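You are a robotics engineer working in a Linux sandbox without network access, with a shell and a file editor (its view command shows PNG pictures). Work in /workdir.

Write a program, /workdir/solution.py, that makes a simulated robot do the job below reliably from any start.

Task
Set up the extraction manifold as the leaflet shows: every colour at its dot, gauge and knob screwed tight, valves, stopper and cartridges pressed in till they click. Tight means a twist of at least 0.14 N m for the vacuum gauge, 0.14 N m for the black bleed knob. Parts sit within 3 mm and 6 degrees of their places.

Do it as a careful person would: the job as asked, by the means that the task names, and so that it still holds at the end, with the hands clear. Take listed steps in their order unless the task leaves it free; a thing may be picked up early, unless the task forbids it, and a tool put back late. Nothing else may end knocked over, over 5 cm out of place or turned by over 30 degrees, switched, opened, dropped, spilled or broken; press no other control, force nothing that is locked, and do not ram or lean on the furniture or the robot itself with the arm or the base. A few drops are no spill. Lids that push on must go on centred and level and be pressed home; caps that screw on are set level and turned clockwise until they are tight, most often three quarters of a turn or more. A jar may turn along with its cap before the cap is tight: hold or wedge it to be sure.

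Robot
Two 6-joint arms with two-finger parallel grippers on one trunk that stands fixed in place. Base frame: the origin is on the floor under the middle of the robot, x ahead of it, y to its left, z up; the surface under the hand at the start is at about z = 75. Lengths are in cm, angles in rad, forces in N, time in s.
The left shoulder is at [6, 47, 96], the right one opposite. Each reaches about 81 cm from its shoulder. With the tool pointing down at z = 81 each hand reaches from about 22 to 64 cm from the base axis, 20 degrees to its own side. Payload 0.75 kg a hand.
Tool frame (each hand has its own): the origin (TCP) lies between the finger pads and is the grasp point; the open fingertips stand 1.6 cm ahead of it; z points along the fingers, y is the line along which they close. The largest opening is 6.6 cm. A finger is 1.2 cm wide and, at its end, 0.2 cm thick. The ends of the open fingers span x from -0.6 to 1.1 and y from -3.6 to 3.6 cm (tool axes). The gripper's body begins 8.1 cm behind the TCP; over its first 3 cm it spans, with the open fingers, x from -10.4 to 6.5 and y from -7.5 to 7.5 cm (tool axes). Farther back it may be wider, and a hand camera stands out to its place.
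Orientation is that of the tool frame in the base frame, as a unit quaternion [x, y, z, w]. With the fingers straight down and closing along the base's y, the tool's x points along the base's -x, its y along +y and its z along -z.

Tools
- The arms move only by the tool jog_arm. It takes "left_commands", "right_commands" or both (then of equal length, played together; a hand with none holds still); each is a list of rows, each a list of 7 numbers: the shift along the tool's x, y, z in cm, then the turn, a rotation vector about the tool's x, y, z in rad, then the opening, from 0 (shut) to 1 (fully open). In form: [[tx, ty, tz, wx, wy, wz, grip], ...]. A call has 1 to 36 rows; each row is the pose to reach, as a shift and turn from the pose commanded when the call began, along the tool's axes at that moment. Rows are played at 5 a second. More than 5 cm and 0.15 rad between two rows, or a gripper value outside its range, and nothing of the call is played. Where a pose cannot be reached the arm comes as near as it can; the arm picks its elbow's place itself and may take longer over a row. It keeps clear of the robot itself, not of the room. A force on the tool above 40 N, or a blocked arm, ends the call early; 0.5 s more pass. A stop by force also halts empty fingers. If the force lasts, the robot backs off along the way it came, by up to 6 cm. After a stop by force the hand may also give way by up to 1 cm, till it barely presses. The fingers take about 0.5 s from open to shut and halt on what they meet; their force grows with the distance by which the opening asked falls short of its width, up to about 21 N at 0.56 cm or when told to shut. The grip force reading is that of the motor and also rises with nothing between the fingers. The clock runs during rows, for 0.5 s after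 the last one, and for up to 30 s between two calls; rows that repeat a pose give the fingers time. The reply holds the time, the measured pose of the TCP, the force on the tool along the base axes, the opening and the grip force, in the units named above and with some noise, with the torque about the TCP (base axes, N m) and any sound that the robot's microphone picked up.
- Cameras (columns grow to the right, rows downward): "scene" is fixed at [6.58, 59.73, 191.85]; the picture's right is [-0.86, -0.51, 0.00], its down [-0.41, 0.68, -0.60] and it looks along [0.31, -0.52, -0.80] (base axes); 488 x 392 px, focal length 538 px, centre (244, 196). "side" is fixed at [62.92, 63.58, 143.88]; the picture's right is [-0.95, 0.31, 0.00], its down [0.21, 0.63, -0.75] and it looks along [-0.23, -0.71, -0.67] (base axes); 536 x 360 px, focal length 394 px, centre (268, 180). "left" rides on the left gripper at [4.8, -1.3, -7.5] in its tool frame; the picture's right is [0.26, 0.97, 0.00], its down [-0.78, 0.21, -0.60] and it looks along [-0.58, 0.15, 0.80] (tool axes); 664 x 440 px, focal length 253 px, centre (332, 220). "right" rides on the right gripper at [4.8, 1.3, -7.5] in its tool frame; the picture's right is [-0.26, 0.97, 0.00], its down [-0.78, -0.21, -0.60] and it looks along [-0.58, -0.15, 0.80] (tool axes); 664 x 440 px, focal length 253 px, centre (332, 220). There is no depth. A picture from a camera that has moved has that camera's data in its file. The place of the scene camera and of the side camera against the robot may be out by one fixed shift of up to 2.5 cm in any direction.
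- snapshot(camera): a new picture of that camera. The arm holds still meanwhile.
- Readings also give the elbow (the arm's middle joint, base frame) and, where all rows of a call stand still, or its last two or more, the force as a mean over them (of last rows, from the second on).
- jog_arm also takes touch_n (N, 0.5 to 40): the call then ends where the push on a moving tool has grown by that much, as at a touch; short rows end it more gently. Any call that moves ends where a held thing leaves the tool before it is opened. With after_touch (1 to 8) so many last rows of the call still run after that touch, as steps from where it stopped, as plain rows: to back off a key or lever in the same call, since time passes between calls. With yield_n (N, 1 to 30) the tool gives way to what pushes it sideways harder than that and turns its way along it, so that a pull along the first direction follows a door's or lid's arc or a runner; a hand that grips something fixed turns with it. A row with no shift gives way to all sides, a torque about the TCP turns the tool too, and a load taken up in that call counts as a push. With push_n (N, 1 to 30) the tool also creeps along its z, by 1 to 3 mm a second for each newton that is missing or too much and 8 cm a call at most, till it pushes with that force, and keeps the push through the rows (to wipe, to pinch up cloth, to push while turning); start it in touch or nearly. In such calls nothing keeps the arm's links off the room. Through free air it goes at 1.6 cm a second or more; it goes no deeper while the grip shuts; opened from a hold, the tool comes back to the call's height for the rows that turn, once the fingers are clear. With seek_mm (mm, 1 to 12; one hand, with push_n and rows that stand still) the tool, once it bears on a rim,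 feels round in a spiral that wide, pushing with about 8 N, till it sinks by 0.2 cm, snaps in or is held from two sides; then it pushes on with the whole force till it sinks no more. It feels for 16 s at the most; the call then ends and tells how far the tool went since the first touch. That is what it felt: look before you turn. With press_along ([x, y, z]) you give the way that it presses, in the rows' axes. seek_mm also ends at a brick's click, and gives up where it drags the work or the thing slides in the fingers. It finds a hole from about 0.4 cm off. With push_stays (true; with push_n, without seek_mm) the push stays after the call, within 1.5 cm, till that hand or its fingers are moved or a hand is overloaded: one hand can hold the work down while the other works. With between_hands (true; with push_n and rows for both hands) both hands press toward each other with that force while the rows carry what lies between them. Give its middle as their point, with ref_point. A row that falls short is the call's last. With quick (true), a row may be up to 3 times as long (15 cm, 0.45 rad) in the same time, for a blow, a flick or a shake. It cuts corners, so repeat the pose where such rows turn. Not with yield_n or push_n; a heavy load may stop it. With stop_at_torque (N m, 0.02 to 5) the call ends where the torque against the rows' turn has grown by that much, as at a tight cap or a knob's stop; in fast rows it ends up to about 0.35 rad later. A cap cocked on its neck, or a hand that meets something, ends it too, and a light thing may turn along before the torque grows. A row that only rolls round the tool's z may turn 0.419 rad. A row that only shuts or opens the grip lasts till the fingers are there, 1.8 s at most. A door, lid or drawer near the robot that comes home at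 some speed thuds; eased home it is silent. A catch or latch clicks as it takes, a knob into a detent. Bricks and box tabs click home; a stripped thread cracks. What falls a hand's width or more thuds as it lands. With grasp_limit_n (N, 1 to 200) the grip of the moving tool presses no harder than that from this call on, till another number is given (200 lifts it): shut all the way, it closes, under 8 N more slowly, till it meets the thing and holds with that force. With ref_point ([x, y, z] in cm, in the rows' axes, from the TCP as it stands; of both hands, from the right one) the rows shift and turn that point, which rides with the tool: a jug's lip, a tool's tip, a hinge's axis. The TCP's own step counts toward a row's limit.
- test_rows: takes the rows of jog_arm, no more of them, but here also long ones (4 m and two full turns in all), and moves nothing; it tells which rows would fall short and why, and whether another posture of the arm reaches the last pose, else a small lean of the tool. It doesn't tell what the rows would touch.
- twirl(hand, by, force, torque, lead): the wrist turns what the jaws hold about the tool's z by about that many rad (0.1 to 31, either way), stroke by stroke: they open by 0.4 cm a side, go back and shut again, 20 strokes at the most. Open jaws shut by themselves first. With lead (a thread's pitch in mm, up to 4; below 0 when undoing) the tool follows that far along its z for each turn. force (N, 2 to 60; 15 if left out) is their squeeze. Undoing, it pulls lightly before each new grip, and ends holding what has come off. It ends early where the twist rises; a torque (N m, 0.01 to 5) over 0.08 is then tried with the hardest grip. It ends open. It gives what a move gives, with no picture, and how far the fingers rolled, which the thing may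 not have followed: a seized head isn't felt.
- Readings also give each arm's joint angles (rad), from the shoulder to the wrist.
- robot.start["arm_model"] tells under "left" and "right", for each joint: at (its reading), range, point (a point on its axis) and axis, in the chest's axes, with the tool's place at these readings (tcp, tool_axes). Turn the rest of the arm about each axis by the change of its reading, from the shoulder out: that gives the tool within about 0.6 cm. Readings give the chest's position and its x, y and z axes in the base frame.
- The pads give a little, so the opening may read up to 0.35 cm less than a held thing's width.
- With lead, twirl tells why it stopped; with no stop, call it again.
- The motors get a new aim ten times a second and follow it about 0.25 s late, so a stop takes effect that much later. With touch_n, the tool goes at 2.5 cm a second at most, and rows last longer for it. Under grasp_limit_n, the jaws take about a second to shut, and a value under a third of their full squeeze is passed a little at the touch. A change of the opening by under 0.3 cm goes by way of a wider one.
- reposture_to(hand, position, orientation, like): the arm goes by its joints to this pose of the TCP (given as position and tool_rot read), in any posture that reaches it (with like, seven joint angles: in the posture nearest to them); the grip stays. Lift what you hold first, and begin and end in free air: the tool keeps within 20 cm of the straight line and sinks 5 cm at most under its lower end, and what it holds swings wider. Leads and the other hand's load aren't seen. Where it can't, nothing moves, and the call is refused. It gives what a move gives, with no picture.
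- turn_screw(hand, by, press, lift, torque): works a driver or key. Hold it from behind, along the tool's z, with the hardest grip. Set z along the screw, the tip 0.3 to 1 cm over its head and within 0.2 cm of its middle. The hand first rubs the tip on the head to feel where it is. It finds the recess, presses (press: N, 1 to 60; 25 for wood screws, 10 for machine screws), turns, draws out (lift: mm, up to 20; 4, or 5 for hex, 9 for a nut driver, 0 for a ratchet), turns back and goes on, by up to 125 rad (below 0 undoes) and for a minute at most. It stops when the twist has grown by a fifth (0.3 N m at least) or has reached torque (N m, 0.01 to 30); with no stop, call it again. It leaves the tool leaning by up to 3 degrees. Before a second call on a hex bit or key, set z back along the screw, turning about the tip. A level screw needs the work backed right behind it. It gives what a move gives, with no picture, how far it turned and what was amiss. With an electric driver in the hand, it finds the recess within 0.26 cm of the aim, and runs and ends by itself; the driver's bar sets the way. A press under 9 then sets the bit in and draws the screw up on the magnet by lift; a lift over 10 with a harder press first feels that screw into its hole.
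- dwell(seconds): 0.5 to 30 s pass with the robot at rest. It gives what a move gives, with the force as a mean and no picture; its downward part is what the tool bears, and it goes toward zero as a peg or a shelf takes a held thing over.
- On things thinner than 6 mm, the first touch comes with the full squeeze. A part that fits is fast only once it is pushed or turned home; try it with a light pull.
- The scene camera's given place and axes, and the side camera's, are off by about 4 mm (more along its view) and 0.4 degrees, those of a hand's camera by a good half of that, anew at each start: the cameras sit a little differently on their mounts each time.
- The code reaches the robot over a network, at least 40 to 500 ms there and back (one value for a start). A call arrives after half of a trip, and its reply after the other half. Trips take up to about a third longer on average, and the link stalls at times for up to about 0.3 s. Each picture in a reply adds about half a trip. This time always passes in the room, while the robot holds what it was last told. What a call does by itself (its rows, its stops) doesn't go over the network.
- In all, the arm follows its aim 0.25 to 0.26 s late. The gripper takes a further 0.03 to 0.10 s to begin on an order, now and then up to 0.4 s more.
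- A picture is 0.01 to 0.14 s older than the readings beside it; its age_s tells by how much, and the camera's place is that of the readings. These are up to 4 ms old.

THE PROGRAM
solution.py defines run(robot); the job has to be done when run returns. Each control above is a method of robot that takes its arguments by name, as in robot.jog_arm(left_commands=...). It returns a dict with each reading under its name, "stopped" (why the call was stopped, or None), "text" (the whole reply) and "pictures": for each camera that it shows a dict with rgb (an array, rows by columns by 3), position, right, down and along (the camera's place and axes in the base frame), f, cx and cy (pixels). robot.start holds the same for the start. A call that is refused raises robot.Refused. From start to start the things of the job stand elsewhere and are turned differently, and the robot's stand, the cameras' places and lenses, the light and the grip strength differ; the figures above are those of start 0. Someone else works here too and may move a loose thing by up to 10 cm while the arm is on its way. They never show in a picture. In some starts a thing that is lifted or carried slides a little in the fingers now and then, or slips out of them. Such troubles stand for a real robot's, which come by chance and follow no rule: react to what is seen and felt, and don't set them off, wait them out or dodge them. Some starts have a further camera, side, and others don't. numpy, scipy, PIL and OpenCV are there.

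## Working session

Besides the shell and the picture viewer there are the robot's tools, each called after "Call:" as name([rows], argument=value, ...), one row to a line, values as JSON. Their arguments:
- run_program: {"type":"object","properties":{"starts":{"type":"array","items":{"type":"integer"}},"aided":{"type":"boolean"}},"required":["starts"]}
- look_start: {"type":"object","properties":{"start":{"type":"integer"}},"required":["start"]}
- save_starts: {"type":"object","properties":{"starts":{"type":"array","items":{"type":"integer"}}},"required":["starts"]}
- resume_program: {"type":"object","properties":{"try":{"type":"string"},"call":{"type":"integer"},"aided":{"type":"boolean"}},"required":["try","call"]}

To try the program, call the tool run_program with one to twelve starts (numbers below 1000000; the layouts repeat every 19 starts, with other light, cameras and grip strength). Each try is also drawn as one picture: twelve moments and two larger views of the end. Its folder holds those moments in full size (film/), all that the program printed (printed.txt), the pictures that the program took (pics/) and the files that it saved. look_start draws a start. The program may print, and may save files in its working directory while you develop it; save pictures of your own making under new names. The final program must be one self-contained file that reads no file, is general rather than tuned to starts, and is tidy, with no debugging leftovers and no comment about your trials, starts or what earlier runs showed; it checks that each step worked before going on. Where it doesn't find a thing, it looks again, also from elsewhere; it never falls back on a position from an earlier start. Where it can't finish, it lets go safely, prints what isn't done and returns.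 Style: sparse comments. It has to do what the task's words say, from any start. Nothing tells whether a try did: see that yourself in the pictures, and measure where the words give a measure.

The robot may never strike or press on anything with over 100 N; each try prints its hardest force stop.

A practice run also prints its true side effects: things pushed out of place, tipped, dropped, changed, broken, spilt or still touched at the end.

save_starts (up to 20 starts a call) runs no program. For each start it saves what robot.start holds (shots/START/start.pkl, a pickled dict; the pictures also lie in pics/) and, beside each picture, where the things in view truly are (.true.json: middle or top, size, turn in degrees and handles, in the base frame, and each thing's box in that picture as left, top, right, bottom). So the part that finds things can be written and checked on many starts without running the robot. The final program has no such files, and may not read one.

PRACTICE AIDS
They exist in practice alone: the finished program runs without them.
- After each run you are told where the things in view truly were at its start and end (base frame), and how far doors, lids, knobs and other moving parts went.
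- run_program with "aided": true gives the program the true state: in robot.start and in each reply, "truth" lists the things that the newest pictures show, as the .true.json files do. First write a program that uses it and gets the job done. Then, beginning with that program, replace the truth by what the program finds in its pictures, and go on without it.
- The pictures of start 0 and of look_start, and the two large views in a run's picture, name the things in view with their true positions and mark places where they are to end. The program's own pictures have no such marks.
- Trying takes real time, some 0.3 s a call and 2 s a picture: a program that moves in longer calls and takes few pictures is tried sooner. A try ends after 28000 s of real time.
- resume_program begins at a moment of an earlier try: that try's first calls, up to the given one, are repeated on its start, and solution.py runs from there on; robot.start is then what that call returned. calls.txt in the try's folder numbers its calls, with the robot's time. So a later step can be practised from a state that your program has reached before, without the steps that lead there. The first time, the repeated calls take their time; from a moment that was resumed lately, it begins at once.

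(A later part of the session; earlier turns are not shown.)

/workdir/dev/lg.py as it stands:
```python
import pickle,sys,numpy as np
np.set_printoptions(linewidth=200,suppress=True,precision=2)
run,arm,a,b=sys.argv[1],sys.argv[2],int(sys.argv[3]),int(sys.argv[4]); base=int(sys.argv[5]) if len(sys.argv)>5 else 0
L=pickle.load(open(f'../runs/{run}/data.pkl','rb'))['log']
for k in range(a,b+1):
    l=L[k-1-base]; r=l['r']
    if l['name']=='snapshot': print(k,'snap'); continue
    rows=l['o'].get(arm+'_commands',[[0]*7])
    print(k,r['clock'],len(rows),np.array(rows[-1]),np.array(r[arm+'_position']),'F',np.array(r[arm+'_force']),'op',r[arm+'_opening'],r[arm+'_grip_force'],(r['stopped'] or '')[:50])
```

Call:
run_program(starts=[137,138,139,140,141,142,143,144,145,146,147,148])

```text
start 137: the program ran to its end; ended at 1115 s after 758 calls; force stops 0; side effects: none; picture: runs/035_start137/film.png
truly, at the start (base frame, cm): glass vacuum chamber middle [45.9, -11.0, 80.5], turned 107.0 degrees; white tube rack middle [66.4, -15.2, 79.3], turned -89.0 degrees; manifold lid middle [64.4, 9.1, 76.7], turned -94.0 degrees; red banded collection tube middle [60.8, 28.5, 79.8], turned -90.0 degrees; yellow banded collection tube middle [49.4, 28.5, 79.8], turned -90.0 degrees; green banded collection tube middle [64.6, 28.5, 79.8], turned -90.0 degrees; blue banded collection tube middle [53.2, 28.5, 79.8], turned -90.0 degrees; purple banded collection tube middle [57.0, 28.5, 79.8], turned -90.0 degrees; red flow valve middle [51.8, -33.0, 77.4], turned -90.0 degrees; red banded sorbent cartridge middle [65.1, -40.5, 78.8], turned -90.0 degrees; yellow flow valve middle [63.2, -33.0, 77.4], turned -90.0 degrees; yellow banded sorbent cartridge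 middle [57.5, -40.5, 78.8], turned -90.0 degrees; green flow valve middle [48.0, -33.0, 77.4], turned -90.0 degrees; green banded sorbent cartridge middle [53.7, -40.5, 78.8], turned -90.0 degrees; blue flow valve middle [67.0, -33.0, 77.4], turned -90.0 degrees; blue banded sorbent cartridge middle [61.3, -40.5, 78.8], turned -90.0 degrees
truly, at the end (base frame, cm): glass vacuum chamber middle [26.3, -1.9, 80.5], turned 84.0 degrees; white tube rack middle [26.3, -2.3, 80.3], turned 83.0 degrees; manifold lid middle [26.2, -2.4, 87.0], turned 84.0 degrees; red banded collection tube middle [25.3, -10.3, 80.8], turned -160.0 degrees; yellow banded collection tube middle [25.8, -7.1, 80.8], turned -138.0 degrees; green banded collection tube middle [26.2, -4.0, 80.8], turned -141.0 degrees; blue banded collection tube middle [26.6, -0.7, 80.8], turned -141.0 degrees; purple banded collection tube middle [26.8, 2.4, 80.8], turned -142.0 degrees; red flow valve middle [25.3, -10.3, 89.6], turned -44.0 degrees; red banded sorbent cartridge middle [25.3, -10.3, 93.9], turned -56.0 degrees; yellow banded sorbent cartridge middle [25.7, -7.1, 93.9], turned -44.0 degrees; green banded sorbent cartridge middle [26.0, -4.0, 93.8], turned -28.0 degrees; blue banded sorbent cartridge middle [26.4, -0.8, 93.8], turned -33.0 degrees; purple flow valve middle [26.7, 2.4, 89.6], turned -36.0 degrees; purple banded sorbent cartridge middle [26.7, 2.4, 93.8], turned -32.0 degrees; black port stopper middle [27.1, 5.6, 89.3], turned -38.0 degrees
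setting the lid on: the left fingers closed to 0.0 cm instead of 1.22

start 138: the program ran to its end; ended at 1303 s after 780 calls; force stops 0; side effects: none; picture: runs/035_start138/film.png
truly, at the start (base frame, cm): glass vacuum chamber middle [42.0, -15.3, 80.5], turned 62.0 degrees; white tube rack middle [63.4, -28.7, 79.3], turned -83.0 degrees; manifold lid middle [63.5, -0.7, 76.7], turned -90.0 degrees; red banded collection tube middle [60.8, 18.5, 79.8], turned -90.0 degrees; yellow banded collection tube middle [49.4, 18.5, 79.8], turned -90.0 degrees; green banded collection tube middle [64.6, 18.5, 79.8], turned -90.0 degrees; blue banded collection tube middle [53.2, 18.5, 79.8], turned -90.0 degrees; purple banded collection tube middle [57.0, 18.5, 79.8], turned -90.0 degrees; red flow valve middle [51.8, -43.0, 77.4], turned -90.0 degrees; red banded sorbent cartridge middle [65.1, -50.5, 78.8], turned -90.0 degrees; yellow flow valve middle [63.2, -43.0, 77.4], turned -90.0 degrees; yellow banded sorbent cartridge middle [57.5, -50.5, 78.8], turned -90.0 degrees; green flow valve middle [48.0, -43.0, 77.4], turned -90.0 degrees; green banded sorbent cartridge middle [53.7, -50.5, 78.8], turned -90.0 degrees; blue flow valve middle [67.0, -43.0, 77.4], turned -90.0 degrees; blue banded sorbent cartridge middle [61.3, -50.5, 78.8], turned -90.0 degrees
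truly, at the end (base frame, cm): glass vacuum chamber middle [26.2, -1.6, 80.5], turned 96.0 degrees; white tube rack middle [26.2, -1.9, 80.3], turned 95.0 degrees; manifold lid middle [26.3, -2.0, 87.0], turned 96.0 degrees; red banded collection tube middle [27.1, -9.8, 80.8], turned -141.0 degrees; yellow banded collection tube middle [26.7, -6.7, 80.8], turned -125.0 degrees; green banded collection tube middle [26.4, -3.5, 80.8], turned -133.0 degrees; blue banded collection tube middle [26.1, -0.3, 80.8], turned -126.0 degrees; purple banded collection tube middle [25.7, 2.8, 80.8], turned -128.0 degrees; red flow valve middle [27.1, -9.9, 89.6], turned -34.0 degrees; red banded sorbent cartridge middle [27.1, -10.0, 93.8], turned -24.0 degrees; yellow flow valve middle [26.8, -6.8, 89.6], turned -33.0 degrees; yellow banded sorbent cartridge middle [26.8, -6.7, 93.8], turned 1.0 degrees; green flow valve middle [26.4, -3.6, 89.6], turned -30.0 degrees; green banded sorbent cartridge middle [26.5, -3.5, 93.8], turned -8.0 degrees; blue flow valve middle [26.1, -0.4, 89.6], turned -31.0 degrees; blue banded sorbent cartridge middle [26.1, -0.3, 93.8], turned -1.0 degrees
setting the lid on: the lid has moved

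start 139: the program ran to its end; ended at 1087 s after 739 calls; force stops 0; side effects: none; picture: runs/035_start139/film.png
truly, at the start (base frame, cm): glass vacuum chamber middle [35.1, -14.7, 80.5], turned 8.0 degrees; white tube rack middle [60.6, -15.5, 79.3], turned -103.0 degrees; manifold lid middle [47.3, 4.6, 76.7], turned 176.0 degrees; red banded collection tube middle [60.8, 28.5, 79.8], turned -90.0 degrees; yellow banded collection tube middle [49.4, 28.5, 79.8], turned -90.0 degrees; green banded collection tube middle [64.6, 28.5, 79.8], turned -90.0 degrees; blue banded collection tube middle [53.2, 28.5, 79.8], turned -90.0 degrees; purple banded collection tube middle [57.0, 28.5, 79.8], turned -90.0 degrees; red flow valve middle [51.8, -33.0, 77.4], turned -90.0 degrees; red banded sorbent cartridge middle [65.1, -40.5, 78.8], turned -90.0 degrees; yellow flow valve middle [63.2, -33.0, 77.4], turned -90.0 degrees; yellow banded sorbent cartridge middle [57.5, -40.5, 78.8], turned -90.0 degrees; green flow valve middle [48.0, -33.0, 77.4], turned -90.0 degrees; green banded sorbent cartridge middle [53.7, -40.5, 78.8], turned -90.0 degrees; blue flow valve middle [67.0, -33.0, 77.4], turned -90.0 degrees; blue banded sorbent cartridge middle [61.3, -40.5, 78.8], turned -90.0 degrees
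truly, at the end (base frame, cm): glass vacuum chamber middle [25.9, -2.4, 80.5], turned -91.0 degrees; white tube rack middle [26.1, -2.0, 80.3], turned -91.0 degrees; manifold lid middle [25.9, -2.1, 87.0], turned -91.0 degrees; red banded collection tube middle [26.1, 5.9, 80.8], turned -158.0 degrees; yellow banded collection tube middle [26.1, 2.9, 80.8], turned -139.0 degrees; green banded collection tube middle [26.1, -0.5, 80.8], turned -139.0 degrees; blue banded collection tube middle [26.1, -3.5, 80.8], turned -139.0 degrees; purple banded collection tube middle [26.0, -6.8, 80.8], turned -140.0 degrees; red flow valve middle [26.0, 5.9, 89.7], turned -37.0 degrees; red banded sorbent cartridge middle [26.1, 5.9, 93.9], turned -30.0 degrees; yellow flow valve middle [26.0, 2.7, 89.6], turned -36.0 degrees; yellow banded sorbent cartridge middle [26.0, 2.7, 93.8], turned -43.0 degrees; green flow valve middle [25.9, -0.4, 89.6], turned -39.0 degrees; green banded sorbent cartridge middle [25.9, -0.4, 93.8], turned -26.0 degrees; blue flow valve middle [25.9, -3.6, 89.6], turned -38.0 degrees; blue banded sorbent cartridge middle [25.9, -3.6, 93.8], turned -22.0 degrees
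setting the lid on: the lid has moved
setting the lid on: the lid slipped out of the fingers

start 140: the program ran to its end; ended at 995 s after 705 calls; force stops 0; side effects: none; picture: runs/035_start140/film.png
truly, at the start (base frame, cm): glass vacuum chamber middle [42.3, -11.9, 80.5], turned -97.0 degrees; white tube rack middle [60.3, -27.7, 79.3], turned 54.0 degrees; manifold lid middle [64.2, 2.0, 76.7], turned -91.0 degrees; red banded collection tube middle [60.8, 18.5, 79.8], turned -90.0 degrees; yellow banded collection tube middle [49.4, 18.5, 79.8], turned -90.0 degrees; green banded collection tube middle [64.6, 18.5, 79.8], turned -90.0 degrees; blue banded collection tube middle [53.2, 18.5, 79.8], turned -90.0 degrees; purple banded collection tube middle [57.0, 18.5, 79.8], turned -90.0 degrees; red flow valve middle [51.8, -43.0, 77.4], turned -90.0 degrees; red banded sorbent cartridge middle [65.1, -50.5, 78.8], turned -90.0 degrees; yellow flow valve middle [63.2, -43.0, 77.4], turned -90.0 degrees; yellow banded sorbent cartridge middle [57.5, -50.5, 78.8], turned -90.0 degrees; green flow valve middle [48.0, -43.0, 77.4], turned -90.0 degrees; green banded sorbent cartridge middle [53.7, -50.5, 78.8], turned -90.0 degrees; blue flow valve middle [67.0, -43.0, 77.4], turned -90.0 degrees; blue banded sorbent cartridge middle [61.3, -50.5, 78.8], turned -90.0 degrees
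truly, at the end (base frame, cm): glass vacuum chamber middle [25.9, -2.3, 80.5], turned -95.0 degrees; white tube rack middle [26.0, -2.0, 80.3], turned -95.0 degrees; manifold lid middle [25.9, -2.0, 87.0], turned -95.0 degrees; red banded collection tube middle [26.7, 6.0, 80.8], turned -156.0 degrees; yellow banded collection tube middle [26.6, 2.7, 80.8], turned -134.0 degrees; green banded collection tube middle [26.3, -0.4, 80.8], turned -143.0 degrees; blue banded collection tube middle [25.9, -3.5, 80.8], turned -133.0 degrees; purple banded collection tube middle [25.6, -6.8, 80.8], turned -132.0 degrees; red flow valve middle [26.7, 6.0, 89.6], turned -27.0 degrees; red banded sorbent cartridge middle [26.7, 6.0, 93.8], turned -17.0 degrees; yellow flow valve middle [26.4, 2.8, 89.6], turned -26.0 degrees; yellow banded sorbent cartridge middle [26.4, 2.9, 93.9], turned -18.0 degrees; green flow valve middle [26.1, -0.3, 89.7], turned -29.0 degrees; green banded sorbent cartridge middle [26.2, -0.3, 93.9], turned -18.0 degrees; blue flow valve middle [25.8, -3.6, 89.6], turned -28.0 degrees; blue banded sorbent cartridge middle [25.8, -3.6, 93.8], turned -14.0 degrees

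start 141: the program ran to its end; ended at 1313 s after 722 calls; force stops 0; side effects: none; picture: runs/035_start141/film.png
truly, at the start (base frame, cm): glass vacuum chamber middle [39.3, -13.7, 80.5], turned 57.0 degrees; white tube rack middle [63.5, -15.4, 79.3], turned -94.0 degrees; manifold lid middle [63.1, 12.0, 76.7], turned -88.0 degrees; red banded collection tube middle [60.8, 28.5, 79.8], turned -90.0 degrees; yellow banded collection tube middle [49.4, 28.5, 79.8], turned -90.0 degrees; green banded collection tube middle [64.6, 28.5, 79.8], turned -90.0 degrees; blue banded collection tube middle [53.2, 28.5, 79.8], turned -90.0 degrees; purple banded collection tube middle [57.0, 28.5, 79.8], turned -90.0 degrees; red flow valve middle [51.8, -33.0, 77.4], turned -90.0 degrees; red banded sorbent cartridge middle [65.1, -40.5, 78.8], turned -90.0 degrees; yellow flow valve middle [63.2, -33.0, 77.4], turned -90.0 degrees; yellow banded sorbent cartridge middle [57.5, -40.5, 78.8], turned -90.0 degrees; green flow valve middle [48.0, -33.0, 77.4], turned -90.0 degrees; green banded sorbent cartridge middle [53.7, -40.5, 78.8], turned -90.0 degrees; blue flow valve middle [67.0, -33.0, 77.4], turned -90.0 degrees; blue banded sorbent cartridge middle [61.3, -40.5, 78.8], turned -90.0 degrees
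truly, at the end (base frame, cm): glass vacuum chamber middle [27.3, -1.3, 80.5], turned 98.0 degrees; white tube rack middle [27.4, -1.6, 80.3], turned 98.0 degrees; manifold lid middle [27.4, -1.8, 87.0], turned 98.0 degrees; red banded collection tube middle [28.5, -9.5, 80.8], turned -145.0 degrees; yellow banded collection tube middle [28.2, -6.2, 80.8], turned -136.0 degrees; green banded collection tube middle [27.7, -3.1, 80.8], turned -139.0 degrees; blue banded collection tube middle [27.1, -0.1, 80.8], turned -135.0 degrees; purple banded collection tube middle [26.7, 3.0, 80.8], turned -135.0 degrees; red flow valve middle [28.6, -9.7, 89.6], turned -38.0 degrees; red banded sorbent cartridge middle [28.6, -9.7, 93.9], turned -15.0 degrees; yellow banded sorbent cartridge middle [28.1, -6.5, 93.9], turned -20.0 degrees; green banded sorbent cartridge middle [27.7, -3.3, 93.8], turned -17.0 degrees; blue banded sorbent cartridge middle [27.2, -0.2, 93.8], turned -14.0 degrees; purple banded sorbent cartridge middle [26.7, 3.0, 93.8], turned -31.0 degrees; vacuum gauge middle [25.0, 14.6, 83.8], turned -47.0 degrees; black bleed knob middle [29.7, -17.3, 83.5], turned -58.0 degrees

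start 142: the program ran to its end; ended at 1078 s after 765 calls; force stops 0; side effects: none; picture: runs/035_start142/film.png
truly, at the start (base frame, cm): glass vacuum chamber middle [44.5, -9.2, 80.5], turned -94.0 degrees; white tube rack middle [58.5, -14.9, 79.3], turned -94.0 degrees; manifold lid middle [63.7, 13.7, 76.7], turned -87.0 degrees; red banded collection tube middle [60.8, 28.5, 79.8], turned -90.0 degrees; yellow banded collection tube middle [49.4, 28.5, 79.8], turned -90.0 degrees; green banded collection tube middle [64.6, 28.5, 79.8], turned -90.0 degrees; blue banded collection tube middle [53.2, 28.5, 79.8], turned -90.0 degrees; purple banded collection tube middle [57.0, 28.5, 79.8], turned -90.0 degrees; red flow valve middle [51.8, -33.0, 77.4], turned -90.0 degrees; red banded sorbent cartridge middle [65.1, -40.5, 78.8], turned -90.0 degrees; yellow flow valve middle [63.2, -33.0, 77.4], turned -90.0 degrees; yellow banded sorbent cartridge middle [57.5, -40.5, 78.8], turned -90.0 degrees; green flow valve middle [48.0, -33.0, 77.4], turned -90.0 degrees; green banded sorbent cartridge middle [53.7, -40.5, 78.8], turned -90.0 degrees; blue flow valve middle [67.0, -33.0, 77.4], turned -90.0 degrees; blue banded sorbent cartridge middle [61.3, -40.5, 78.8], turned -90.0 degrees
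truly, at the end (base frame, cm): glass vacuum chamber middle [27.0, -1.9, 80.5], turned -96.0 degrees; white tube rack middle [27.1, -1.7, 80.3], turned -96.0 degrees; manifold lid middle [27.1, -1.6, 87.0], turned -96.0 degrees; red banded collection tube middle [27.8, 6.3, 80.8], turned -162.0 degrees; yellow banded collection tube middle [27.5, 3.0, 80.8], turned -148.0 degrees; green banded collection tube middle [27.1, 0.0, 80.8], turned -138.0 degrees; blue banded collection tube middle [26.9, -3.3, 80.8], turned -148.0 degrees; purple banded collection tube middle [26.5, -6.4, 80.8], turned -139.0 degrees; red flow valve middle [27.9, 6.4, 89.6], turned -37.0 degrees; red banded sorbent cartridge middle [27.9, 6.4, 93.8], turned -28.0 degrees; yellow flow valve middle [27.6, 3.2, 89.6], turned -36.0 degrees; yellow banded sorbent cartridge middle [27.6, 3.2, 93.8], turned -30.0 degrees; green flow valve middle [27.3, 0.0, 89.6], turned -41.0 degrees; green banded sorbent cartridge middle [27.3, 0.1, 93.8], turned -27.0 degrees; blue flow valve middle [26.9, -3.2, 89.6], turned -37.0 degrees; blue banded sorbent cartridge middle [27.0, -3.1, 93.8], turned -25.0 degrees
setting the rack in: the rack has moved

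start 143: the program ran to its end; ended at 1091 s after 741 calls; force stops 1, the hardest at 40 N; side effects: none; picture: runs/035_start143/film.png
truly, at the start (base frame, cm): glass vacuum chamber middle [38.2, -8.6, 80.5], turned 29.0 degrees; white tube rack middle [42.7, -31.2, 79.3], turned -168.0 degrees; manifold lid middle [64.3, 2.7, 76.7], turned -86.0 degrees; red banded collection tube middle [60.8, 18.5, 79.8], turned -90.0 degrees; yellow banded collection tube middle [49.4, 18.5, 79.8], turned -90.0 degrees; green banded collection tube middle [64.6, 18.5, 79.8], turned -90.0 degrees; blue banded collection tube middle [53.2, 18.5, 79.8], turned -90.0 degrees; purple banded collection tube middle [57.0, 18.5, 79.8], turned -90.0 degrees; red flow valve middle [51.8, -43.0, 77.4], turned -90.0 degrees; red banded sorbent cartridge middle [65.1, -50.5, 78.8], turned -90.0 degrees; yellow flow valve middle [63.2, -43.0, 77.4], turned -90.0 degrees; yellow banded sorbent cartridge middle [57.5, -50.5, 78.8], turned -90.0 degrees; green flow valve middle [48.0, -43.0, 77.4], turned -90.0 degrees; green banded sorbent cartridge middle [53.7, -50.5, 78.8], turned -90.0 degrees; blue flow valve middle [67.0, -43.0, 77.4], turned -90.0 degrees; blue banded sorbent cartridge middle [61.3, -50.5, 78.8], turned -90.0 degrees
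truly, at the end (base frame, cm): glass vacuum chamber middle [26.7, -1.9, 80.5], turned 87.0 degrees; white tube rack middle [26.8, -2.3, 80.3], turned 87.0 degrees; manifold lid middle [26.6, -2.4, 87.0], turned 87.0 degrees; red banded collection tube middle [26.3, -10.3, 80.8], turned -155.0 degrees; yellow banded collection tube middle [26.7, -7.1, 80.8], turned -126.0 degrees; green banded collection tube middle [26.7, -4.0, 80.8], turned -139.0 degrees; blue banded collection tube middle [27.0, -0.7, 80.8], turned -131.0 degrees; purple banded collection tube middle [27.2, 2.4, 80.8], turned -136.0 degrees; red flow valve middle [26.1, -10.4, 89.6], turned -35.0 degrees; red banded sorbent cartridge middle [26.2, -10.4, 93.8], turned -25.0 degrees; yellow flow valve middle [26.3, -7.2, 89.6], turned -33.0 degrees; yellow banded sorbent cartridge middle [26.3, -7.2, 93.8], turned -17.0 degrees; green flow valve middle [26.5, -4.0, 89.6], turned -35.0 degrees; green banded sorbent cartridge middle [26.5, -4.0, 93.8], turned -16.0 degrees; blue flow valve middle [26.7, -0.8, 89.6], turned -30.0 degrees; blue banded sorbent cartridge middle [26.7, -0.8, 93.8], turned -20.0 degrees

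start 144: the program ran to its end; ended at 1065 s after 709 calls; force stops 0; side effects: none; picture: runs/035_start144/film.png
truly, at the start (base frame, cm): glass vacuum chamber middle [34.2, -9.6, 80.5], turned -82.0 degrees; white tube rack middle [56.0, -14.6, 79.3], turned -71.0 degrees; manifold lid middle [64.8, 12.8, 76.7], turned -89.0 degrees; red banded collection tube middle [60.8, 28.5, 79.8], turned -90.0 degrees; yellow banded collection tube middle [49.4, 28.5, 79.8], turned -90.0 degrees; green banded collection tube middle [64.6, 28.5, 79.8], turned -90.0 degrees; blue banded collection tube middle [53.2, 28.5, 79.8], turned -90.0 degrees; purple banded collection tube middle [57.0, 28.5, 79.8], turned -90.0 degrees; red flow valve middle [51.8, -33.0, 77.4], turned -90.0 degrees; red banded sorbent cartridge middle [65.1, -40.5, 78.8], turned -90.0 degrees; yellow flow valve middle [63.2, -33.0, 77.4], turned -90.0 degrees; yellow banded sorbent cartridge middle [57.5, -40.5, 78.8], turned -90.0 degrees; green flow valve middle [48.0, -33.0, 77.4], turned -90.0 degrees; green banded sorbent cartridge middle [53.7, -40.5, 78.8], turned -90.0 degrees; blue flow valve middle [67.0, -33.0, 77.4], turned -90.0 degrees; blue banded sorbent cartridge middle [61.3, -40.5, 78.8], turned -90.0 degrees
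truly, at the end (base frame, cm): glass vacuum chamber middle [25.7, -2.6, 80.5], turned -87.0 degrees; white tube rack middle [25.7, -2.2, 80.3], turned -87.0 degrees; manifold lid middle [25.7, -2.1, 87.0], turned -87.0 degrees; red banded collection tube middle [25.3, 5.8, 80.8], turned -154.0 degrees; yellow banded collection tube middle [25.5, 2.6, 80.8], turned -136.0 degrees; green banded collection tube middle [25.6, -0.5, 80.8], turned -140.0 degrees; blue banded collection tube middle [25.7, -3.7, 80.8], turned -138.0 degrees; purple banded collection tube middle [25.8, -7.0, 80.8], turned -140.0 degrees; red flow valve middle [25.3, 5.9, 89.6], turned -37.0 degrees; red banded sorbent cartridge middle [25.3, 5.9, 93.8], turned -27.0 degrees; yellow flow valve middle [25.5, 2.7, 89.6], turned -34.0 degrees; yellow banded sorbent cartridge middle [25.5, 2.7, 93.8], turned -30.0 degrees; green flow valve middle [25.6, -0.5, 89.6], turned -41.0 degrees; green banded sorbent cartridge middle [25.6, -0.5, 93.8], turned -30.0 degrees; blue flow valve middle [25.8, -3.7, 89.6], turned -39.0 degrees; blue banded sorbent cartridge middle [25.7, -3.6, 93.8], turned -21.0 degrees
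setting the lid on: the lid has moved

start 145: the program ran to its end; ended at 1194 s after 737 calls; force stops 0; side effects: none; picture: runs/035_start145/film.png
truly, at the start (base frame, cm): glass vacuum chamber middle [43.1, -8.8, 80.5], turned -130.0 degrees; white tube rack middle [65.6, -14.9, 79.3], turned -86.0 degrees; manifold lid middle [65.0, 11.0, 76.7], turned -90.0 degrees; red banded collection tube middle [60.8, 28.5, 79.8], turned -90.0 degrees; yellow banded collection tube middle [49.4, 28.5, 79.8], turned -90.0 degrees; green banded collection tube middle [64.6, 28.5, 79.8], turned -90.0 degrees; blue banded collection tube middle [53.2, 28.5, 79.8], turned -90.0 degrees; purple banded collection tube middle [57.0, 28.5, 79.8], turned -90.0 degrees; red flow valve middle [51.8, -33.0, 77.4], turned -90.0 degrees; red banded sorbent cartridge middle [65.1, -40.5, 78.8], turned -90.0 degrees; yellow flow valve middle [63.2, -33.0, 77.4], turned -90.0 degrees; yellow banded sorbent cartridge middle [57.5, -40.5, 78.8], turned -90.0 degrees; green flow valve middle [48.0, -33.0, 77.4], turned -90.0 degrees; green banded sorbent cartridge middle [53.7, -40.5, 78.8], turned -90.0 degrees; blue flow valve middle [67.0, -33.0, 77.4], turned -90.0 degrees; blue banded sorbent cartridge middle [61.3, -40.5, 78.8], turned -90.0 degrees
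truly, at the end (base frame, cm): glass vacuum chamber middle [25.5, -2.6, 80.5], turned -86.0 degrees; white tube rack middle [25.5, -2.2, 80.3], turned -86.0 degrees; manifold lid middle [25.4, -2.2, 87.0], turned -86.0 degrees; red banded collection tube middle [25.1, 5.8, 80.8], turned -147.0 degrees; yellow banded collection tube middle [25.2, 2.5, 80.8], turned -134.0 degrees; green banded collection tube middle [25.4, -0.6, 80.8], turned -139.0 degrees; blue banded collection tube middle [25.6, -3.7, 80.8], turned -137.0 degrees; purple banded collection tube middle [25.8, -6.9, 80.8], turned -140.0 degrees; red flow valve middle [24.9, 5.8, 89.6], turned -36.0 degrees; red banded sorbent cartridge middle [24.9, 5.8, 93.8], turned -27.0 degrees; yellow flow valve middle [25.1, 2.6, 89.6], turned -36.0 degrees; yellow banded sorbent cartridge middle [25.1, 2.6, 93.8], turned -24.0 degrees; green flow valve middle [25.3, -0.6, 89.6], turned -42.0 degrees; green banded sorbent cartridge middle [25.3, -0.6, 93.8], turned -20.0 degrees; blue flow valve middle [25.5, -3.8, 89.6], turned -38.0 degrees; blue banded sorbent cartridge middle [25.5, -3.8, 93.9], turned -15.0 degrees

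start 146: the program ran to its end; ended at 969 s after 702 calls; force stops 0; side effects: none; picture: runs/035_start146/film.png
truly, at the start (base frame, cm): glass vacuum chamber middle [31.7, -22.2, 80.5], turned -89.0 degrees; white tube rack middle [54.9, -14.0, 79.3], turned -92.0 degrees; manifold lid middle [64.3, 12.4, 76.7], turned -96.0 degrees; red banded collection tube middle [60.8, 28.5, 79.8], turned -90.0 degrees; yellow banded collection tube middle [49.4, 28.5, 79.8], turned -90.0 degrees; green banded collection tube middle [64.6, 28.5, 79.8], turned -90.0 degrees; blue banded collection tube middle [53.2, 28.5, 79.8], turned -90.0 degrees; purple banded collection tube middle [57.0, 28.5, 79.8], turned -90.0 degrees; red flow valve middle [51.8, -33.0, 77.4], turned -90.0 degrees; red banded sorbent cartridge middle [65.1, -40.5, 78.8], turned -90.0 degrees; yellow flow valve middle [63.2, -33.0, 77.4], turned -90.0 degrees; yellow banded sorbent cartridge middle [57.5, -40.5, 78.8], turned -90.0 degrees; green flow valve middle [48.0, -33.0, 77.4], turned -90.0 degrees; green banded sorbent cartridge middle [53.7, -40.5, 78.8], turned -90.0 degrees; blue flow valve middle [67.0, -33.0, 77.4], turned -90.0 degrees; blue banded sorbent cartridge middle [61.3, -40.5, 78.8], turned -90.0 degrees
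truly, at the end (base frame, cm): glass vacuum chamber middle [25.9, -2.3, 80.5], turned -93.0 degrees; white tube rack middle [26.1, -1.7, 80.3], turned -93.0 degrees; manifold lid middle [25.9, -1.9, 87.0], turned -93.0 degrees; red banded collection tube middle [26.6, 6.3, 80.8], turned -157.0 degrees; yellow banded collection tube middle [26.3, 3.0, 80.8], turned -133.0 degrees; green banded collection tube middle [26.1, -0.2, 80.8], turned -138.0 degrees; blue banded collection tube middle [26.1, -3.4, 80.8], turned -143.0 degrees; purple banded collection tube middle [25.7, -6.6, 80.8], turned -139.0 degrees; red flow valve middle [26.2, 6.1, 89.6], turned -39.0 degrees; red banded sorbent cartridge middle [26.2, 6.1, 93.8], turned -28.0 degrees; yellow flow valve middle [26.1, 2.9, 89.6], turned -35.0 degrees; yellow banded sorbent cartridge middle [26.1, 2.9, 93.8], turned -33.0 degrees; green flow valve middle [25.9, -0.3, 89.7], turned -34.0 degrees; green banded sorbent cartridge middle [25.9, -0.2, 93.9], turned -27.0 degrees; blue flow valve middle [25.8, -3.5, 89.6], turned -36.0 degrees; blue banded sorbent cartridge middle [25.8, -3.5, 93.9], turned -22.0 degrees

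start 147: the program ran to its end; ended at 1250 s after 727 calls; force stops 0; side effects: none; picture: runs/035_start147/film.png
truly, at the start (base frame, cm): glass vacuum chamber middle [44.2, -5.1, 80.5], turned 97.0 degrees; white tube rack middle [61.8, -16.8, 79.3], turned 104.0 degrees; manifold lid middle [63.3, 9.7, 76.7], turned -89.0 degrees; red banded collection tube middle [60.8, 28.5, 79.8], turned -90.0 degrees; yellow banded collection tube middle [49.4, 28.5, 79.8], turned -90.0 degrees; green banded collection tube middle [64.6, 28.5, 79.8], turned -90.0 degrees; blue banded collection tube middle [53.2, 28.5, 79.8], turned -90.0 degrees; purple banded collection tube middle [57.0, 28.5, 79.8], turned -90.0 degrees; red flow valve middle [51.8, -33.0, 77.4], turned -90.0 degrees; red banded sorbent cartridge middle [65.1, -40.5, 78.8], turned -90.0 degrees; yellow flow valve middle [63.2, -33.0, 77.4], turned -90.0 degrees; yellow banded sorbent cartridge middle [57.5, -40.5, 78.8], turned -90.0 degrees; green flow valve middle [48.0, -33.0, 77.4], turned -90.0 degrees; green banded sorbent cartridge middle [53.7, -40.5, 78.8], turned -90.0 degrees; blue flow valve middle [67.0, -33.0, 77.4], turned -90.0 degrees; blue banded sorbent cartridge middle [61.3, -40.5, 78.8], turned -90.0 degrees
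truly, at the end (base frame, cm): glass vacuum chamber middle [25.4, -1.9, 80.5], turned 95.0 degrees; white tube rack middle [25.4, -2.3, 80.3], turned 94.0 degrees; manifold lid middle [25.5, -2.3, 87.0], turned 95.0 degrees; red banded collection tube middle [26.0, -10.3, 80.8], turned -153.0 degrees; yellow banded collection tube middle [25.9, -7.1, 80.8], turned -139.0 degrees; green banded collection tube middle [25.5, -3.9, 80.8], turned -141.0 degrees; blue banded collection tube middle [25.4, -0.7, 80.8], turned -137.0 degrees; purple banded collection tube middle [25.1, 2.6, 80.8], turned -137.0 degrees; red banded sorbent cartridge middle [26.1, -10.3, 93.8], turned -32.0 degrees; yellow banded sorbent cartridge middle [25.9, -7.0, 93.9], turned -29.0 degrees; green banded sorbent cartridge middle [25.6, -3.9, 93.9], turned -15.0 degrees; blue flow valve middle [25.3, -0.7, 89.6], turned -35.0 degrees; blue banded sorbent cartridge middle [25.3, -0.7, 93.8], turned -18.0 degrees; purple flow valve middle [25.1, 2.5, 89.6], turned -35.0 degrees; purple banded sorbent cartridge middle [25.1, 2.5, 93.8], turned -52.0 degrees; black port stopper middle [24.8, 5.6, 89.3], turned -35.0 degrees

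start 148: the program ran to its end; ended at 1063 s after 711 calls; force stops 0; side effects: none; picture: runs/035_start148/film.png
truly, at the start (base frame, cm): glass vacuum chamber middle [40.8, -8.2, 80.5], turned -86.0 degrees; white tube rack middle [56.8, -23.9, 79.3], turned -90.0 degrees; manifold lid middle [64.8, 5.6, 76.7], turned -90.0 degrees; red banded collection tube middle [60.8, 23.5, 79.8], turned -90.0 degrees; yellow banded collection tube middle [49.4, 23.5, 79.8], turned -90.0 degrees; green banded collection tube middle [64.6, 23.5, 79.8], turned -90.0 degrees; blue banded collection tube middle [53.2, 23.5, 79.8], turned -90.0 degrees; purple banded collection tube middle [57.0, 23.5, 79.8], turned -90.0 degrees; red flow valve middle [51.8, -38.0, 77.4], turned -90.0 degrees; red banded sorbent cartridge middle [65.1, -45.5, 78.8], turned -90.0 degrees; yellow flow valve middle [63.2, -38.0, 77.4], turned -90.0 degrees; yellow banded sorbent cartridge middle [57.5, -45.5, 78.8], turned -90.0 degrees; green flow valve middle [48.0, -38.0, 77.4], turned -90.0 degrees; green banded sorbent cartridge middle [53.7, -45.5, 78.8], turned -90.0 degrees; blue flow valve middle [67.0, -38.0, 77.4], turned -90.0 degrees; blue banded sorbent cartridge middle [61.3, -45.5, 78.8], turned -90.0 degrees
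truly, at the end (base frame, cm): glass vacuum chamber middle [26.4, -2.4, 80.5], turned -88.0 degrees; white tube rack middle [26.3, -2.1, 80.3], turned -89.0 degrees; manifold lid middle [26.3, -2.1, 87.0], turned -88.0 degrees; red banded collection tube middle [26.2, 5.9, 80.8], turned -151.0 degrees; yellow banded collection tube middle [26.4, 2.7, 80.8], turned -127.0 degrees; green banded collection tube middle [26.3, -0.7, 80.8], turned -147.0 degrees; blue banded collection tube middle [26.3, -3.6, 80.8], turned -138.0 degrees; purple banded collection tube middle [26.3, -6.9, 80.8], turned -138.0 degrees; red flow valve middle [26.1, 5.9, 89.6], turned -32.0 degrees; red banded sorbent cartridge middle [26.1, 5.9, 93.8], turned -23.0 degrees; yellow flow valve middle [26.2, 2.7, 89.6], turned -32.0 degrees; yellow banded sorbent cartridge middle [26.2, 2.7, 93.8], turned -18.0 degrees; green flow valve middle [26.3, -0.5, 89.6], turned -36.0 degrees; green banded sorbent cartridge middle [26.3, -0.5, 93.8], turned -15.0 degrees; blue flow valve middle [26.4, -3.7, 89.6], turned -35.0 degrees; blue banded sorbent cartridge middle [26.4, -3.6, 93.9], turned -16.0 degrees
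```

```bash
cd /workdir/runs; for d in 035_*; do echo "== $d"; grep -E " seat |TROUBLE|stopped|thud|pop|no click|felt|straightened" $d/notes.txt | cut -c1-170; done
```

```text
== 035_start137
170/42 >> jog_arm stopped in row 7 (left hand): the torque grew by the amount asked; the commanded pose is now the measured one
231/53 >> jog_arm stopped in row 8 (left hand): the torque grew by the amount asked; the commanded pose is now the measured one
302/72 seat rack 0.92 131 [-0.07 -0.06 -0.09 -0.09] [ 0.04 -0.13]
431/108 TROUBLE setting the lid on the left fingers closed to 0.0 cm instead of 1.22 
484/121 seat lid 0.94 93 [0.1  0.08 0.1  0.08] [0.13 0.06]
698/175 straightened [-0.1  -0.02 -0.77]
750/189 seat lid 0.87 188 [ 0.08  0.08 -0.02 -0.02] [ 0.03 -0.08]
== 035_start138
178/43 >> jog_arm stopped in row 9 (left hand): the torque grew by the amount asked; the commanded pose is now the measured one
239/54 >> jog_arm stopped in row 4 (left hand): the torque grew by the amount asked; the commanded pose is now the measured one
315/74 seat rack 0.59 81 [ 0.   -0.01 -0.   -0.01] [-0.03  0.03]
437/109 TROUBLE setting the lid on the lid has moved 
493/125 seat lid 0.71 69 [0.65 0.64 0.18 0.18] [ 0.05 -0.12]
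495/126 seat lid 0.74 75 [0.63 0.65 0.15 0.17] [-0.22 -0.06]
497/127 seat lid 0.72 66 [-0.03 -0.02  0.1   0.11] [-0.04  0.07]
501/129 seat lid 0.73 69 [0.03 0.05 0.11 0.13] [-0.02  0.08]
720/185 straightened [ 0.08  0.04 -0.74]
772/199 seat lid 0.81 192 [0.09 0.11 0.12 0.14] [0.03 0.05]
== 035_start139
152/37 >> jog_arm stopped in row 7 (left hand): the torque grew by the amount asked; the commanded pose is now the measured one
216/48 >> jog_arm stopped in row 6 (left hand): the torque grew by the amount asked; the commanded pose is now the measured one
286/67 seat rack 0.71 100 [ 0.01  0.   -0.08 -0.08] [ 0.17 -0.13]
409/102 TROUBLE setting the lid on the lid has moved 
430/108 >> jog_arm stopped in row 8 (right hand): the held thing left the tool; the commanded pose is now the measured one
430/108 TROUBLE setting the lid on the lid slipped out of the fingers 
469/120 seat lid 0.86 72 [0.14 0.13 0.05 0.04] [-0.02  0.01]
731/188 seat lid 0.78 165 [0.1  0.1  0.11 0.11] [-0.05 -0.1 ]
== 035_start140
150/37 >> jog_arm stopped in row 8 (left hand): the torque grew by the amount asked; the commanded pose is now the measured one
214/48 >> jog_arm stopped in row 4 (left hand): the torque grew by the amount asked; the commanded pose is now the measured one
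268/62 seat rack 0.9 128 [-0.06 -0.05 -0.07 -0.06] [ 0.14 -0.31]
430/107 seat lid 0.93 90 [0.12 0.11 0.07 0.06] [ 0.08 -0.03]
697/177 seat lid 0.8 159 [0.25 0.27 0.11 0.13] [-0.02 -0.18]
== 035_start141
152/37 >> jog_arm stopped in row 8 (left hand): the torque grew by the amount asked; the commanded pose is now the measured one
213/48 >> jog_arm stopped in row 6 (left hand): the torque grew by the amount asked; the commanded pose is now the measured one
284/67 seat rack 0.95 132 [-0.05 -0.04 -0.03 -0.02] [-0.02  0.09]
446/111 seat lid 0.97 93 [0.08 0.06 0.09 0.06] [ 0.01 -0.08]
714/181 seat lid 0.94 211 [ 0.03  0.02 -0.03 -0.04] [ 0.04 -0.08]
== 035_start142
152/38 >> jog_arm stopped in row 6 (left hand): the torque grew by the amount asked; the commanded pose is now the measured one
215/49 >> jog_arm stopped in row 4 (left hand): the torque grew by the amount asked; the commanded pose is now the measured one
231/50 >> jog_arm stopped in row 2 (left hand): the torque grew by the amount asked; the commanded pose is now the measured one
247/51 >> jog_arm stopped in row 2 (left hand): the torque grew by the amount asked; the commanded pose is now the measured one
299/65 TROUBLE setting the rack in the rack has moved 
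328/75 seat rack 0.81 116 [-0.05 -0.05 -0.09 -0.08] [ 0.13 -0.29]
492/120 seat lid 0.9 87 [0.14 0.13 0.05 0.05] [0.1  0.03]
705/175 straightened [ 0.05  0.07 -0.62]
757/189 seat lid 0.88 175 [-0.01 -0.1   0.17  0.08] [-0.   -0.18]
== 035_start143
175/44 >> jog_arm stopped in row 8 (left hand): the torque grew by the amount asked; the commanded pose is now the measured one
236/55 >> jog_arm stopped in row 4 (left hand): the torque grew by the amount asked; the commanded pose is now the measured one
305/73 seat rack 0.81 116 [-0.08 -0.08 -0.04 -0.04] [ 0.05 -0.21]
328/80 felt [ 0.19  0.13 -1.69]
470/118 seat lid 0.9 88 [0.05 0.05 0.12 0.12] [0.16 0.1 ]
478/121 >> jog_arm stopped in row 2 (right hand): the force on the tool passed its limit at 40 N (the readings are from after the stop); the commanded pose is now the mea
733/186 seat lid 0.92 199 [0.07 0.09 0.1  0.13] [-0.05 -0.09]
== 035_start144
135/34 >> jog_arm stopped in row 8 (left hand): the torque grew by the amount asked; the commanded pose is now the measured one
199/45 >> jog_arm stopped in row 5 (left hand): the torque grew by the amount asked; the commanded pose is now the measured one
269/64 seat rack 0.89 129 [-0.02 -0.02 -0.07 -0.07] [-0.01 -0.25]
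392/99 TROUBLE setting the lid on the lid has moved 
440/112 seat lid 0.94 86 [0.14 0.12 0.08 0.06] [0.02 0.02]
701/180 seat lid 0.9 204 [ 0.01 -0.01  0.13  0.11] [-0.05 -0.06]
== 035_start145
166/40 >> jog_arm stopped in row 7 (left hand): the torque grew by the amount asked; the commanded pose is now the measured one
230/51 >> jog_arm stopped in row 6 (left hand): the torque grew by the amount asked; the commanded pose is now the measured one
302/71 seat rack 0.93 129 [-0.   -0.   -0.08 -0.08] [ 0.14 -0.08]
463/115 seat lid 0.92 73 [0.15 0.13 0.08 0.06] [-0.02  0.1 ]
729/183 seat lid 0.91 212 [0.12 0.1  0.13 0.11] [-0.04 -0.15]
== 035_start146
137/35 >> jog_arm stopped in row 9 (left hand): the torque grew by the amount asked; the commanded pose is now the measured one
200/46 >> jog_arm stopped in row 4 (left hand): the torque grew by the amount asked; the commanded pose is now the measured one
270/65 seat rack 0.73 103 [-0.02 -0.03 -0.07 -0.08] [ 0.16 -0.05]
430/109 seat lid 0.88 77 [0.11 0.09 0.05 0.03] [0.02 0.08]
642/163 straightened [-0.05  0.13 -0.54]
694/177 seat lid 0.81 170 [0.04 0.05 0.11 0.12] [-0.03 -0.1 ]
== 035_start147
166/40 >> jog_arm stopped in row 8 (left hand): the torque grew by the amount asked; the commanded pose is now the measured one
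227/51 >> jog_arm stopped in row 7 (left hand): the torque grew by the amount asked; the commanded pose is now the measured one
295/69 seat rack 0.85 118 [-0.07 -0.06 -0.03 -0.02] [-0.05 -0.1 ]
457/113 seat lid 0.93 91 [0.06 0.06 0.11 0.11] [0.11 0.05]
719/181 seat lid 0.82 200 [0.14 0.13 0.07 0.06] [ 0.03 -0.11]
== 035_start148
151/37 >> jog_arm stopped in row 8 (left hand): the torque grew by the amount asked; the commanded pose is now the measured one
215/48 >> jog_arm stopped in row 5 (left hand): the torque grew by the amount asked; the commanded pose is now the measured one
272/64 seat rack 0.72 100 [ 0.01 -0.   -0.05 -0.07] [ 0.15 -0.2 ]
436/110 seat lid 0.84 71 [0.16 0.15 0.06 0.04] [-0.05 -0.01]
703/180 seat lid 0.78 176 [ 0.   -0.01  0.09  0.08] [-0.07 -0.14]
```

```bash
cd /workdir/runs; sed -n '/^20[0-9]\//,/^256\//p' 035_start142/notes.txt | cut -c1-150 | head -70; echo; grep -E "^4(7[0-9]|8[0-9])/" 035_start143/notes.txt | cut -c1-150; cd ../dev; python lg.py 035_start143 right 474 482
```

```text
204/48 look left ['cha+'] [26.43 12.16 -1.66]
204/48 locate gauge 0.82 38 [16.51  0.01  7.25] [-0.01 -0.  ]
204/48 stroke -0.79 [-0.01 -0.02 -0.24  0.    0.01 -0.03]
212/49 look left ['cha+'] [26.38 12.16 -1.66]
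212/49 locate gauge 0.83 39 [16.52  0.    7.17] [-0.01 -0.  ]
212/49 stroke -0.87 [-0.03 -0.13 -0.26  0.    0.01 -0.03]
215/49 >> jog_arm stopped in row 4 (left hand): the torque grew by the amount asked; the commanded pose is now the measured one
217/49 tighten 0.02 0.02 [-0.05, 0.07, 0.16]
218/49 tighten 0.02 0.02 [0.07, 0.09, 0.14]
219/49 tighten 0.01 0.02 [0.12, 0.1, 0.15]
220/49 tighten 0.02 0.02 [0.28, 0.16, 0.19]
221/49 tighten 0.01 0.02 [0.18, 0.12, 0.17]
222/49 tighten 0.01 0.02 [0.13, 0.14, 0.2]
223/49 tighten 0.01 0.02 [0.31, 0.17, 0.15]
224/49 tighten 0.01 0.02 [0.32, 0.13, 0.2]
228/50 look left ['cha+'] [26.33 12.18 -1.67]
228/50 locate gauge 0.83 35 [16.52  0.01  7.14] [-0.01 -0.  ]
228/50 stroke -0.9 [ 0.4   0.03 -0.34 -0.   -0.01 -0.02]
231/50 >> jog_arm stopped in row 2 (left hand): the torque grew by the amount asked; the commanded pose is now the measured one
233/50 tighten 0.01 0.02 [0.27, 0.18, 0.14]
234/50 tighten 0.01 0.02 [-0.14, 0.06, 0.14]
235/50 tighten 0.01 0.02 [-0.21, 0.03, 0.19]
236/50 tighten 0.01 0.02 [-0.37, 0.05, 0.18]
237/50 tighten 0.01 0.03 [-0.22, 0.24, 0.19]
238/50 tighten 0.01 0.02 [-0.13, 0.2, 0.16]
239/50 tighten 0.01 0.02 [-0.14, 0.14, 0.21]
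240/50 tighten 0.01 0.03 [0.07, 0.2, 0.24]
244/51 look left ['cha+'] [26.32 12.16 -1.67]
244/51 locate gauge 0.84 42 [16.52  0.01  7.13] [-0.01 -0.  ]
244/51 stroke -0.91 [ 0.01 -0.23  0.92 -0.02 -0.01 -0.02]
247/51 >> jog_arm stopped in row 2 (left hand): the torque grew by the amount asked; the commanded pose is now the measured one
249/51 tighten 0.0 0.03 [-0.23, -0.1, 0.14]
253/52 look left ['cha+'] [26.34 12.15 -1.67]
253/52 locate gauge 0.89 42 [16.51  0.01  7.08] [-0. -0.]
253/52 inspect [-0.    0.   -0.05]
253/52 screwed -0.96
253/52 == checkpoint 253 screwing the gauge on t=417.4
253/52 ## 4 setting the rack in
255/52 resync [-0.01  0.02  0.18  0.    0.   -0.02]
257/53 look left ['cha+'] [26.35 12.12 -1.67]
257/53 drag chamber left [-10.97   0.27  10.55] 1.57 0 slide [26.36 10.9  -1.67] [26.5  -2.5  -1.67] 15.15 1
260/54 look left ['cha+'] [26.37 12.12 -1.67]
262/55 look left ['cha+'] [26.38 12.12 -1.67]
263/55 at [ 0.05 -0.04  0.15]
264/55 close 0.6 0.57 32.9
266/55 dragged [ 0.51  0.78 -0.03] 0.59
269/55 resync [ 0.   -0.02  0.1  -0.   -0.    0.  ]
271/56 look left ['cha+'] [26.73 -1.61 -1.69]
274/57 look right ['rac+'] [ 58.14 -15.37  -1.65]
274/57 drag rack right [10.1   0.27  8.2 ] 1.57 0 free [ 57.53 -15.53  -1.65] [ 50.9  -17.2   -1.65] 13.62 1
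277/58 look right ['rac+'] [ 58.11 -15.43  -1.65]
279/59 look right ['rac+'] [ 58.09 -15.43  -1.65]
280/59 at [-0.17 -0.02 -0.15]
281/59 close 0.4 0.35 33.2
283/59 dragged [-0.17  0.13 -0.12] 0.35
286/59 resync [ 0.09  0.04  0.26  0.   -0.    0.  ]
288/60 look right ['rac+'] [ 51.   -17.09  -1.66]
288/60 lift rack right 3.14 [21.11 20.7   0.  ] [24.04 29.57  1.51]
290/61 look right ['cha+'] [26.71 -1.65 -1.69]
293/62 look right ['rac+'] [ 50.87 -17.05  -1.66]
295/63 look right ['rac-']
297/64 look right ['rac+'] [ 44.98 -17.08  -1.67]
299/65 look right ['rac+'] [ 44.97 -17.06  -1.66]
299/65 TROUBLE setting the rack in the rack has moved 
301/66 look right ['cha+'] [26.71 -1.72 -1.69]
303/67 look right ['rac+'] [ 44.97 -17.05  -1.66]
303/67 lift rack right 3.14 [17.82 17.4   0.  ] [20.66 26.31  1.45]
305/68 look right ['cha+'] [26.7  -1.68 -1.69]
308/69 look right ['rac+'] [ 44.96 -17.06  -1.66]
310/70 look right ['rac+'] [ 44.94 -17.03  -1.66]

470/118 look right ['cha-']
470/118 seat lid 0.9 88 [0.05 0.05 0.12 0.12] [0.16 0.1 ]
471/119 look right ['lid+'] [26.89 -1.93  1.51]
471/119 == checkpoint 471 setting the lid on t=737.9
471/119 ## 11 pressing the stopper in
471/119 pick stopper 1.1 0.14 0.08 1.19
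474/120 look right ['val+'] [ 57.59 -42.84  -0.  ]
474/120 locate stopper 0.94 6 [-1.9  0.   0.8] [0. 0.]
476/121 look right ['val+'] [ 57.59 -42.84  -0.  ]
476/121 locate stopper 0.98 11 [-1.85 -0.02  0.8 ] [ 0. -0.]
477/121 at [-0.05  0.07  0.02]
478/121 >> jog_arm stopped in row 2 (right hand): the force on the tool passed its limit at 40 N (the readings are from after the stop); the commanded
478/121 close 1.4 1.26 33.7
480/122 look right []
480/122 in hand 0 1.0 10 [ 0.06  0.02  0.01 -0.    0.   -0.  ]
482/122 resync [ 0.03 -0.05 -0.03 -0.   -0.   -0.  ]
484/123 look right ['lid+'] [26.8  -2.    1.51]
484/123 in hand 0 1.0 14 [-0.06 -0.   -0.   -0.   -0.    0.  ]
486/124 look right ['lid+'] [26.81 -2.02  1.51]
486/124 in hand 0 1.0 15 [ 0.03  0.02  0.01 -0.    0.   -0.  ]
487/124 miss [-0.13 -0.01  0.38] [ 0.  0. -0.]
488/124 entered [-0.05 -0.01 -0.61]
489/124 >> jog_arm heard: snap
474 snap
475 745.5 3 [-0.85  0.37  6.41 -0.   -0.02 -0.01  0.41] [ 55.52 -42.78  82.26] F [-12.   -2.3   2.2] op 2.64 0.1 
476 snap
477 747.1 3 [ 1.14 -0.1   3.69 -0.    0.02  0.    0.41] [ 55.72 -42.76  78.9 ] F [4.  0.1 4.3] op 2.64 0.0 
478 748.4 2 [0. 0. 0. 0. 0. 0. 0.] [ 55.69 -42.83  78.82] F [-3.1 -0.7  0.7] op 1.26 33.7 stopped in row 2 (right hand): the force on the to
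479 749.5 2 [-1.84 -0.22 -4.26  0.01 -0.06  0.    0.  ] [ 56.45 -42.72  81.79] F [-2.6 -0.5 -6.9] op 1.26 33.3 
480 snap
481 750.6 1 [0. 0. 0. 0. 0. 0. 0.] [ 56.51 -42.72  81.86] F [-0.6 -0.2 -5.8] op 1.26 33.3 
482 751.5 1 [0 0 0 0 0 0 0] [ 56.54 -42.77  81.83] F [10.3  1.6 -1.1] op 1.26 33.0 
```

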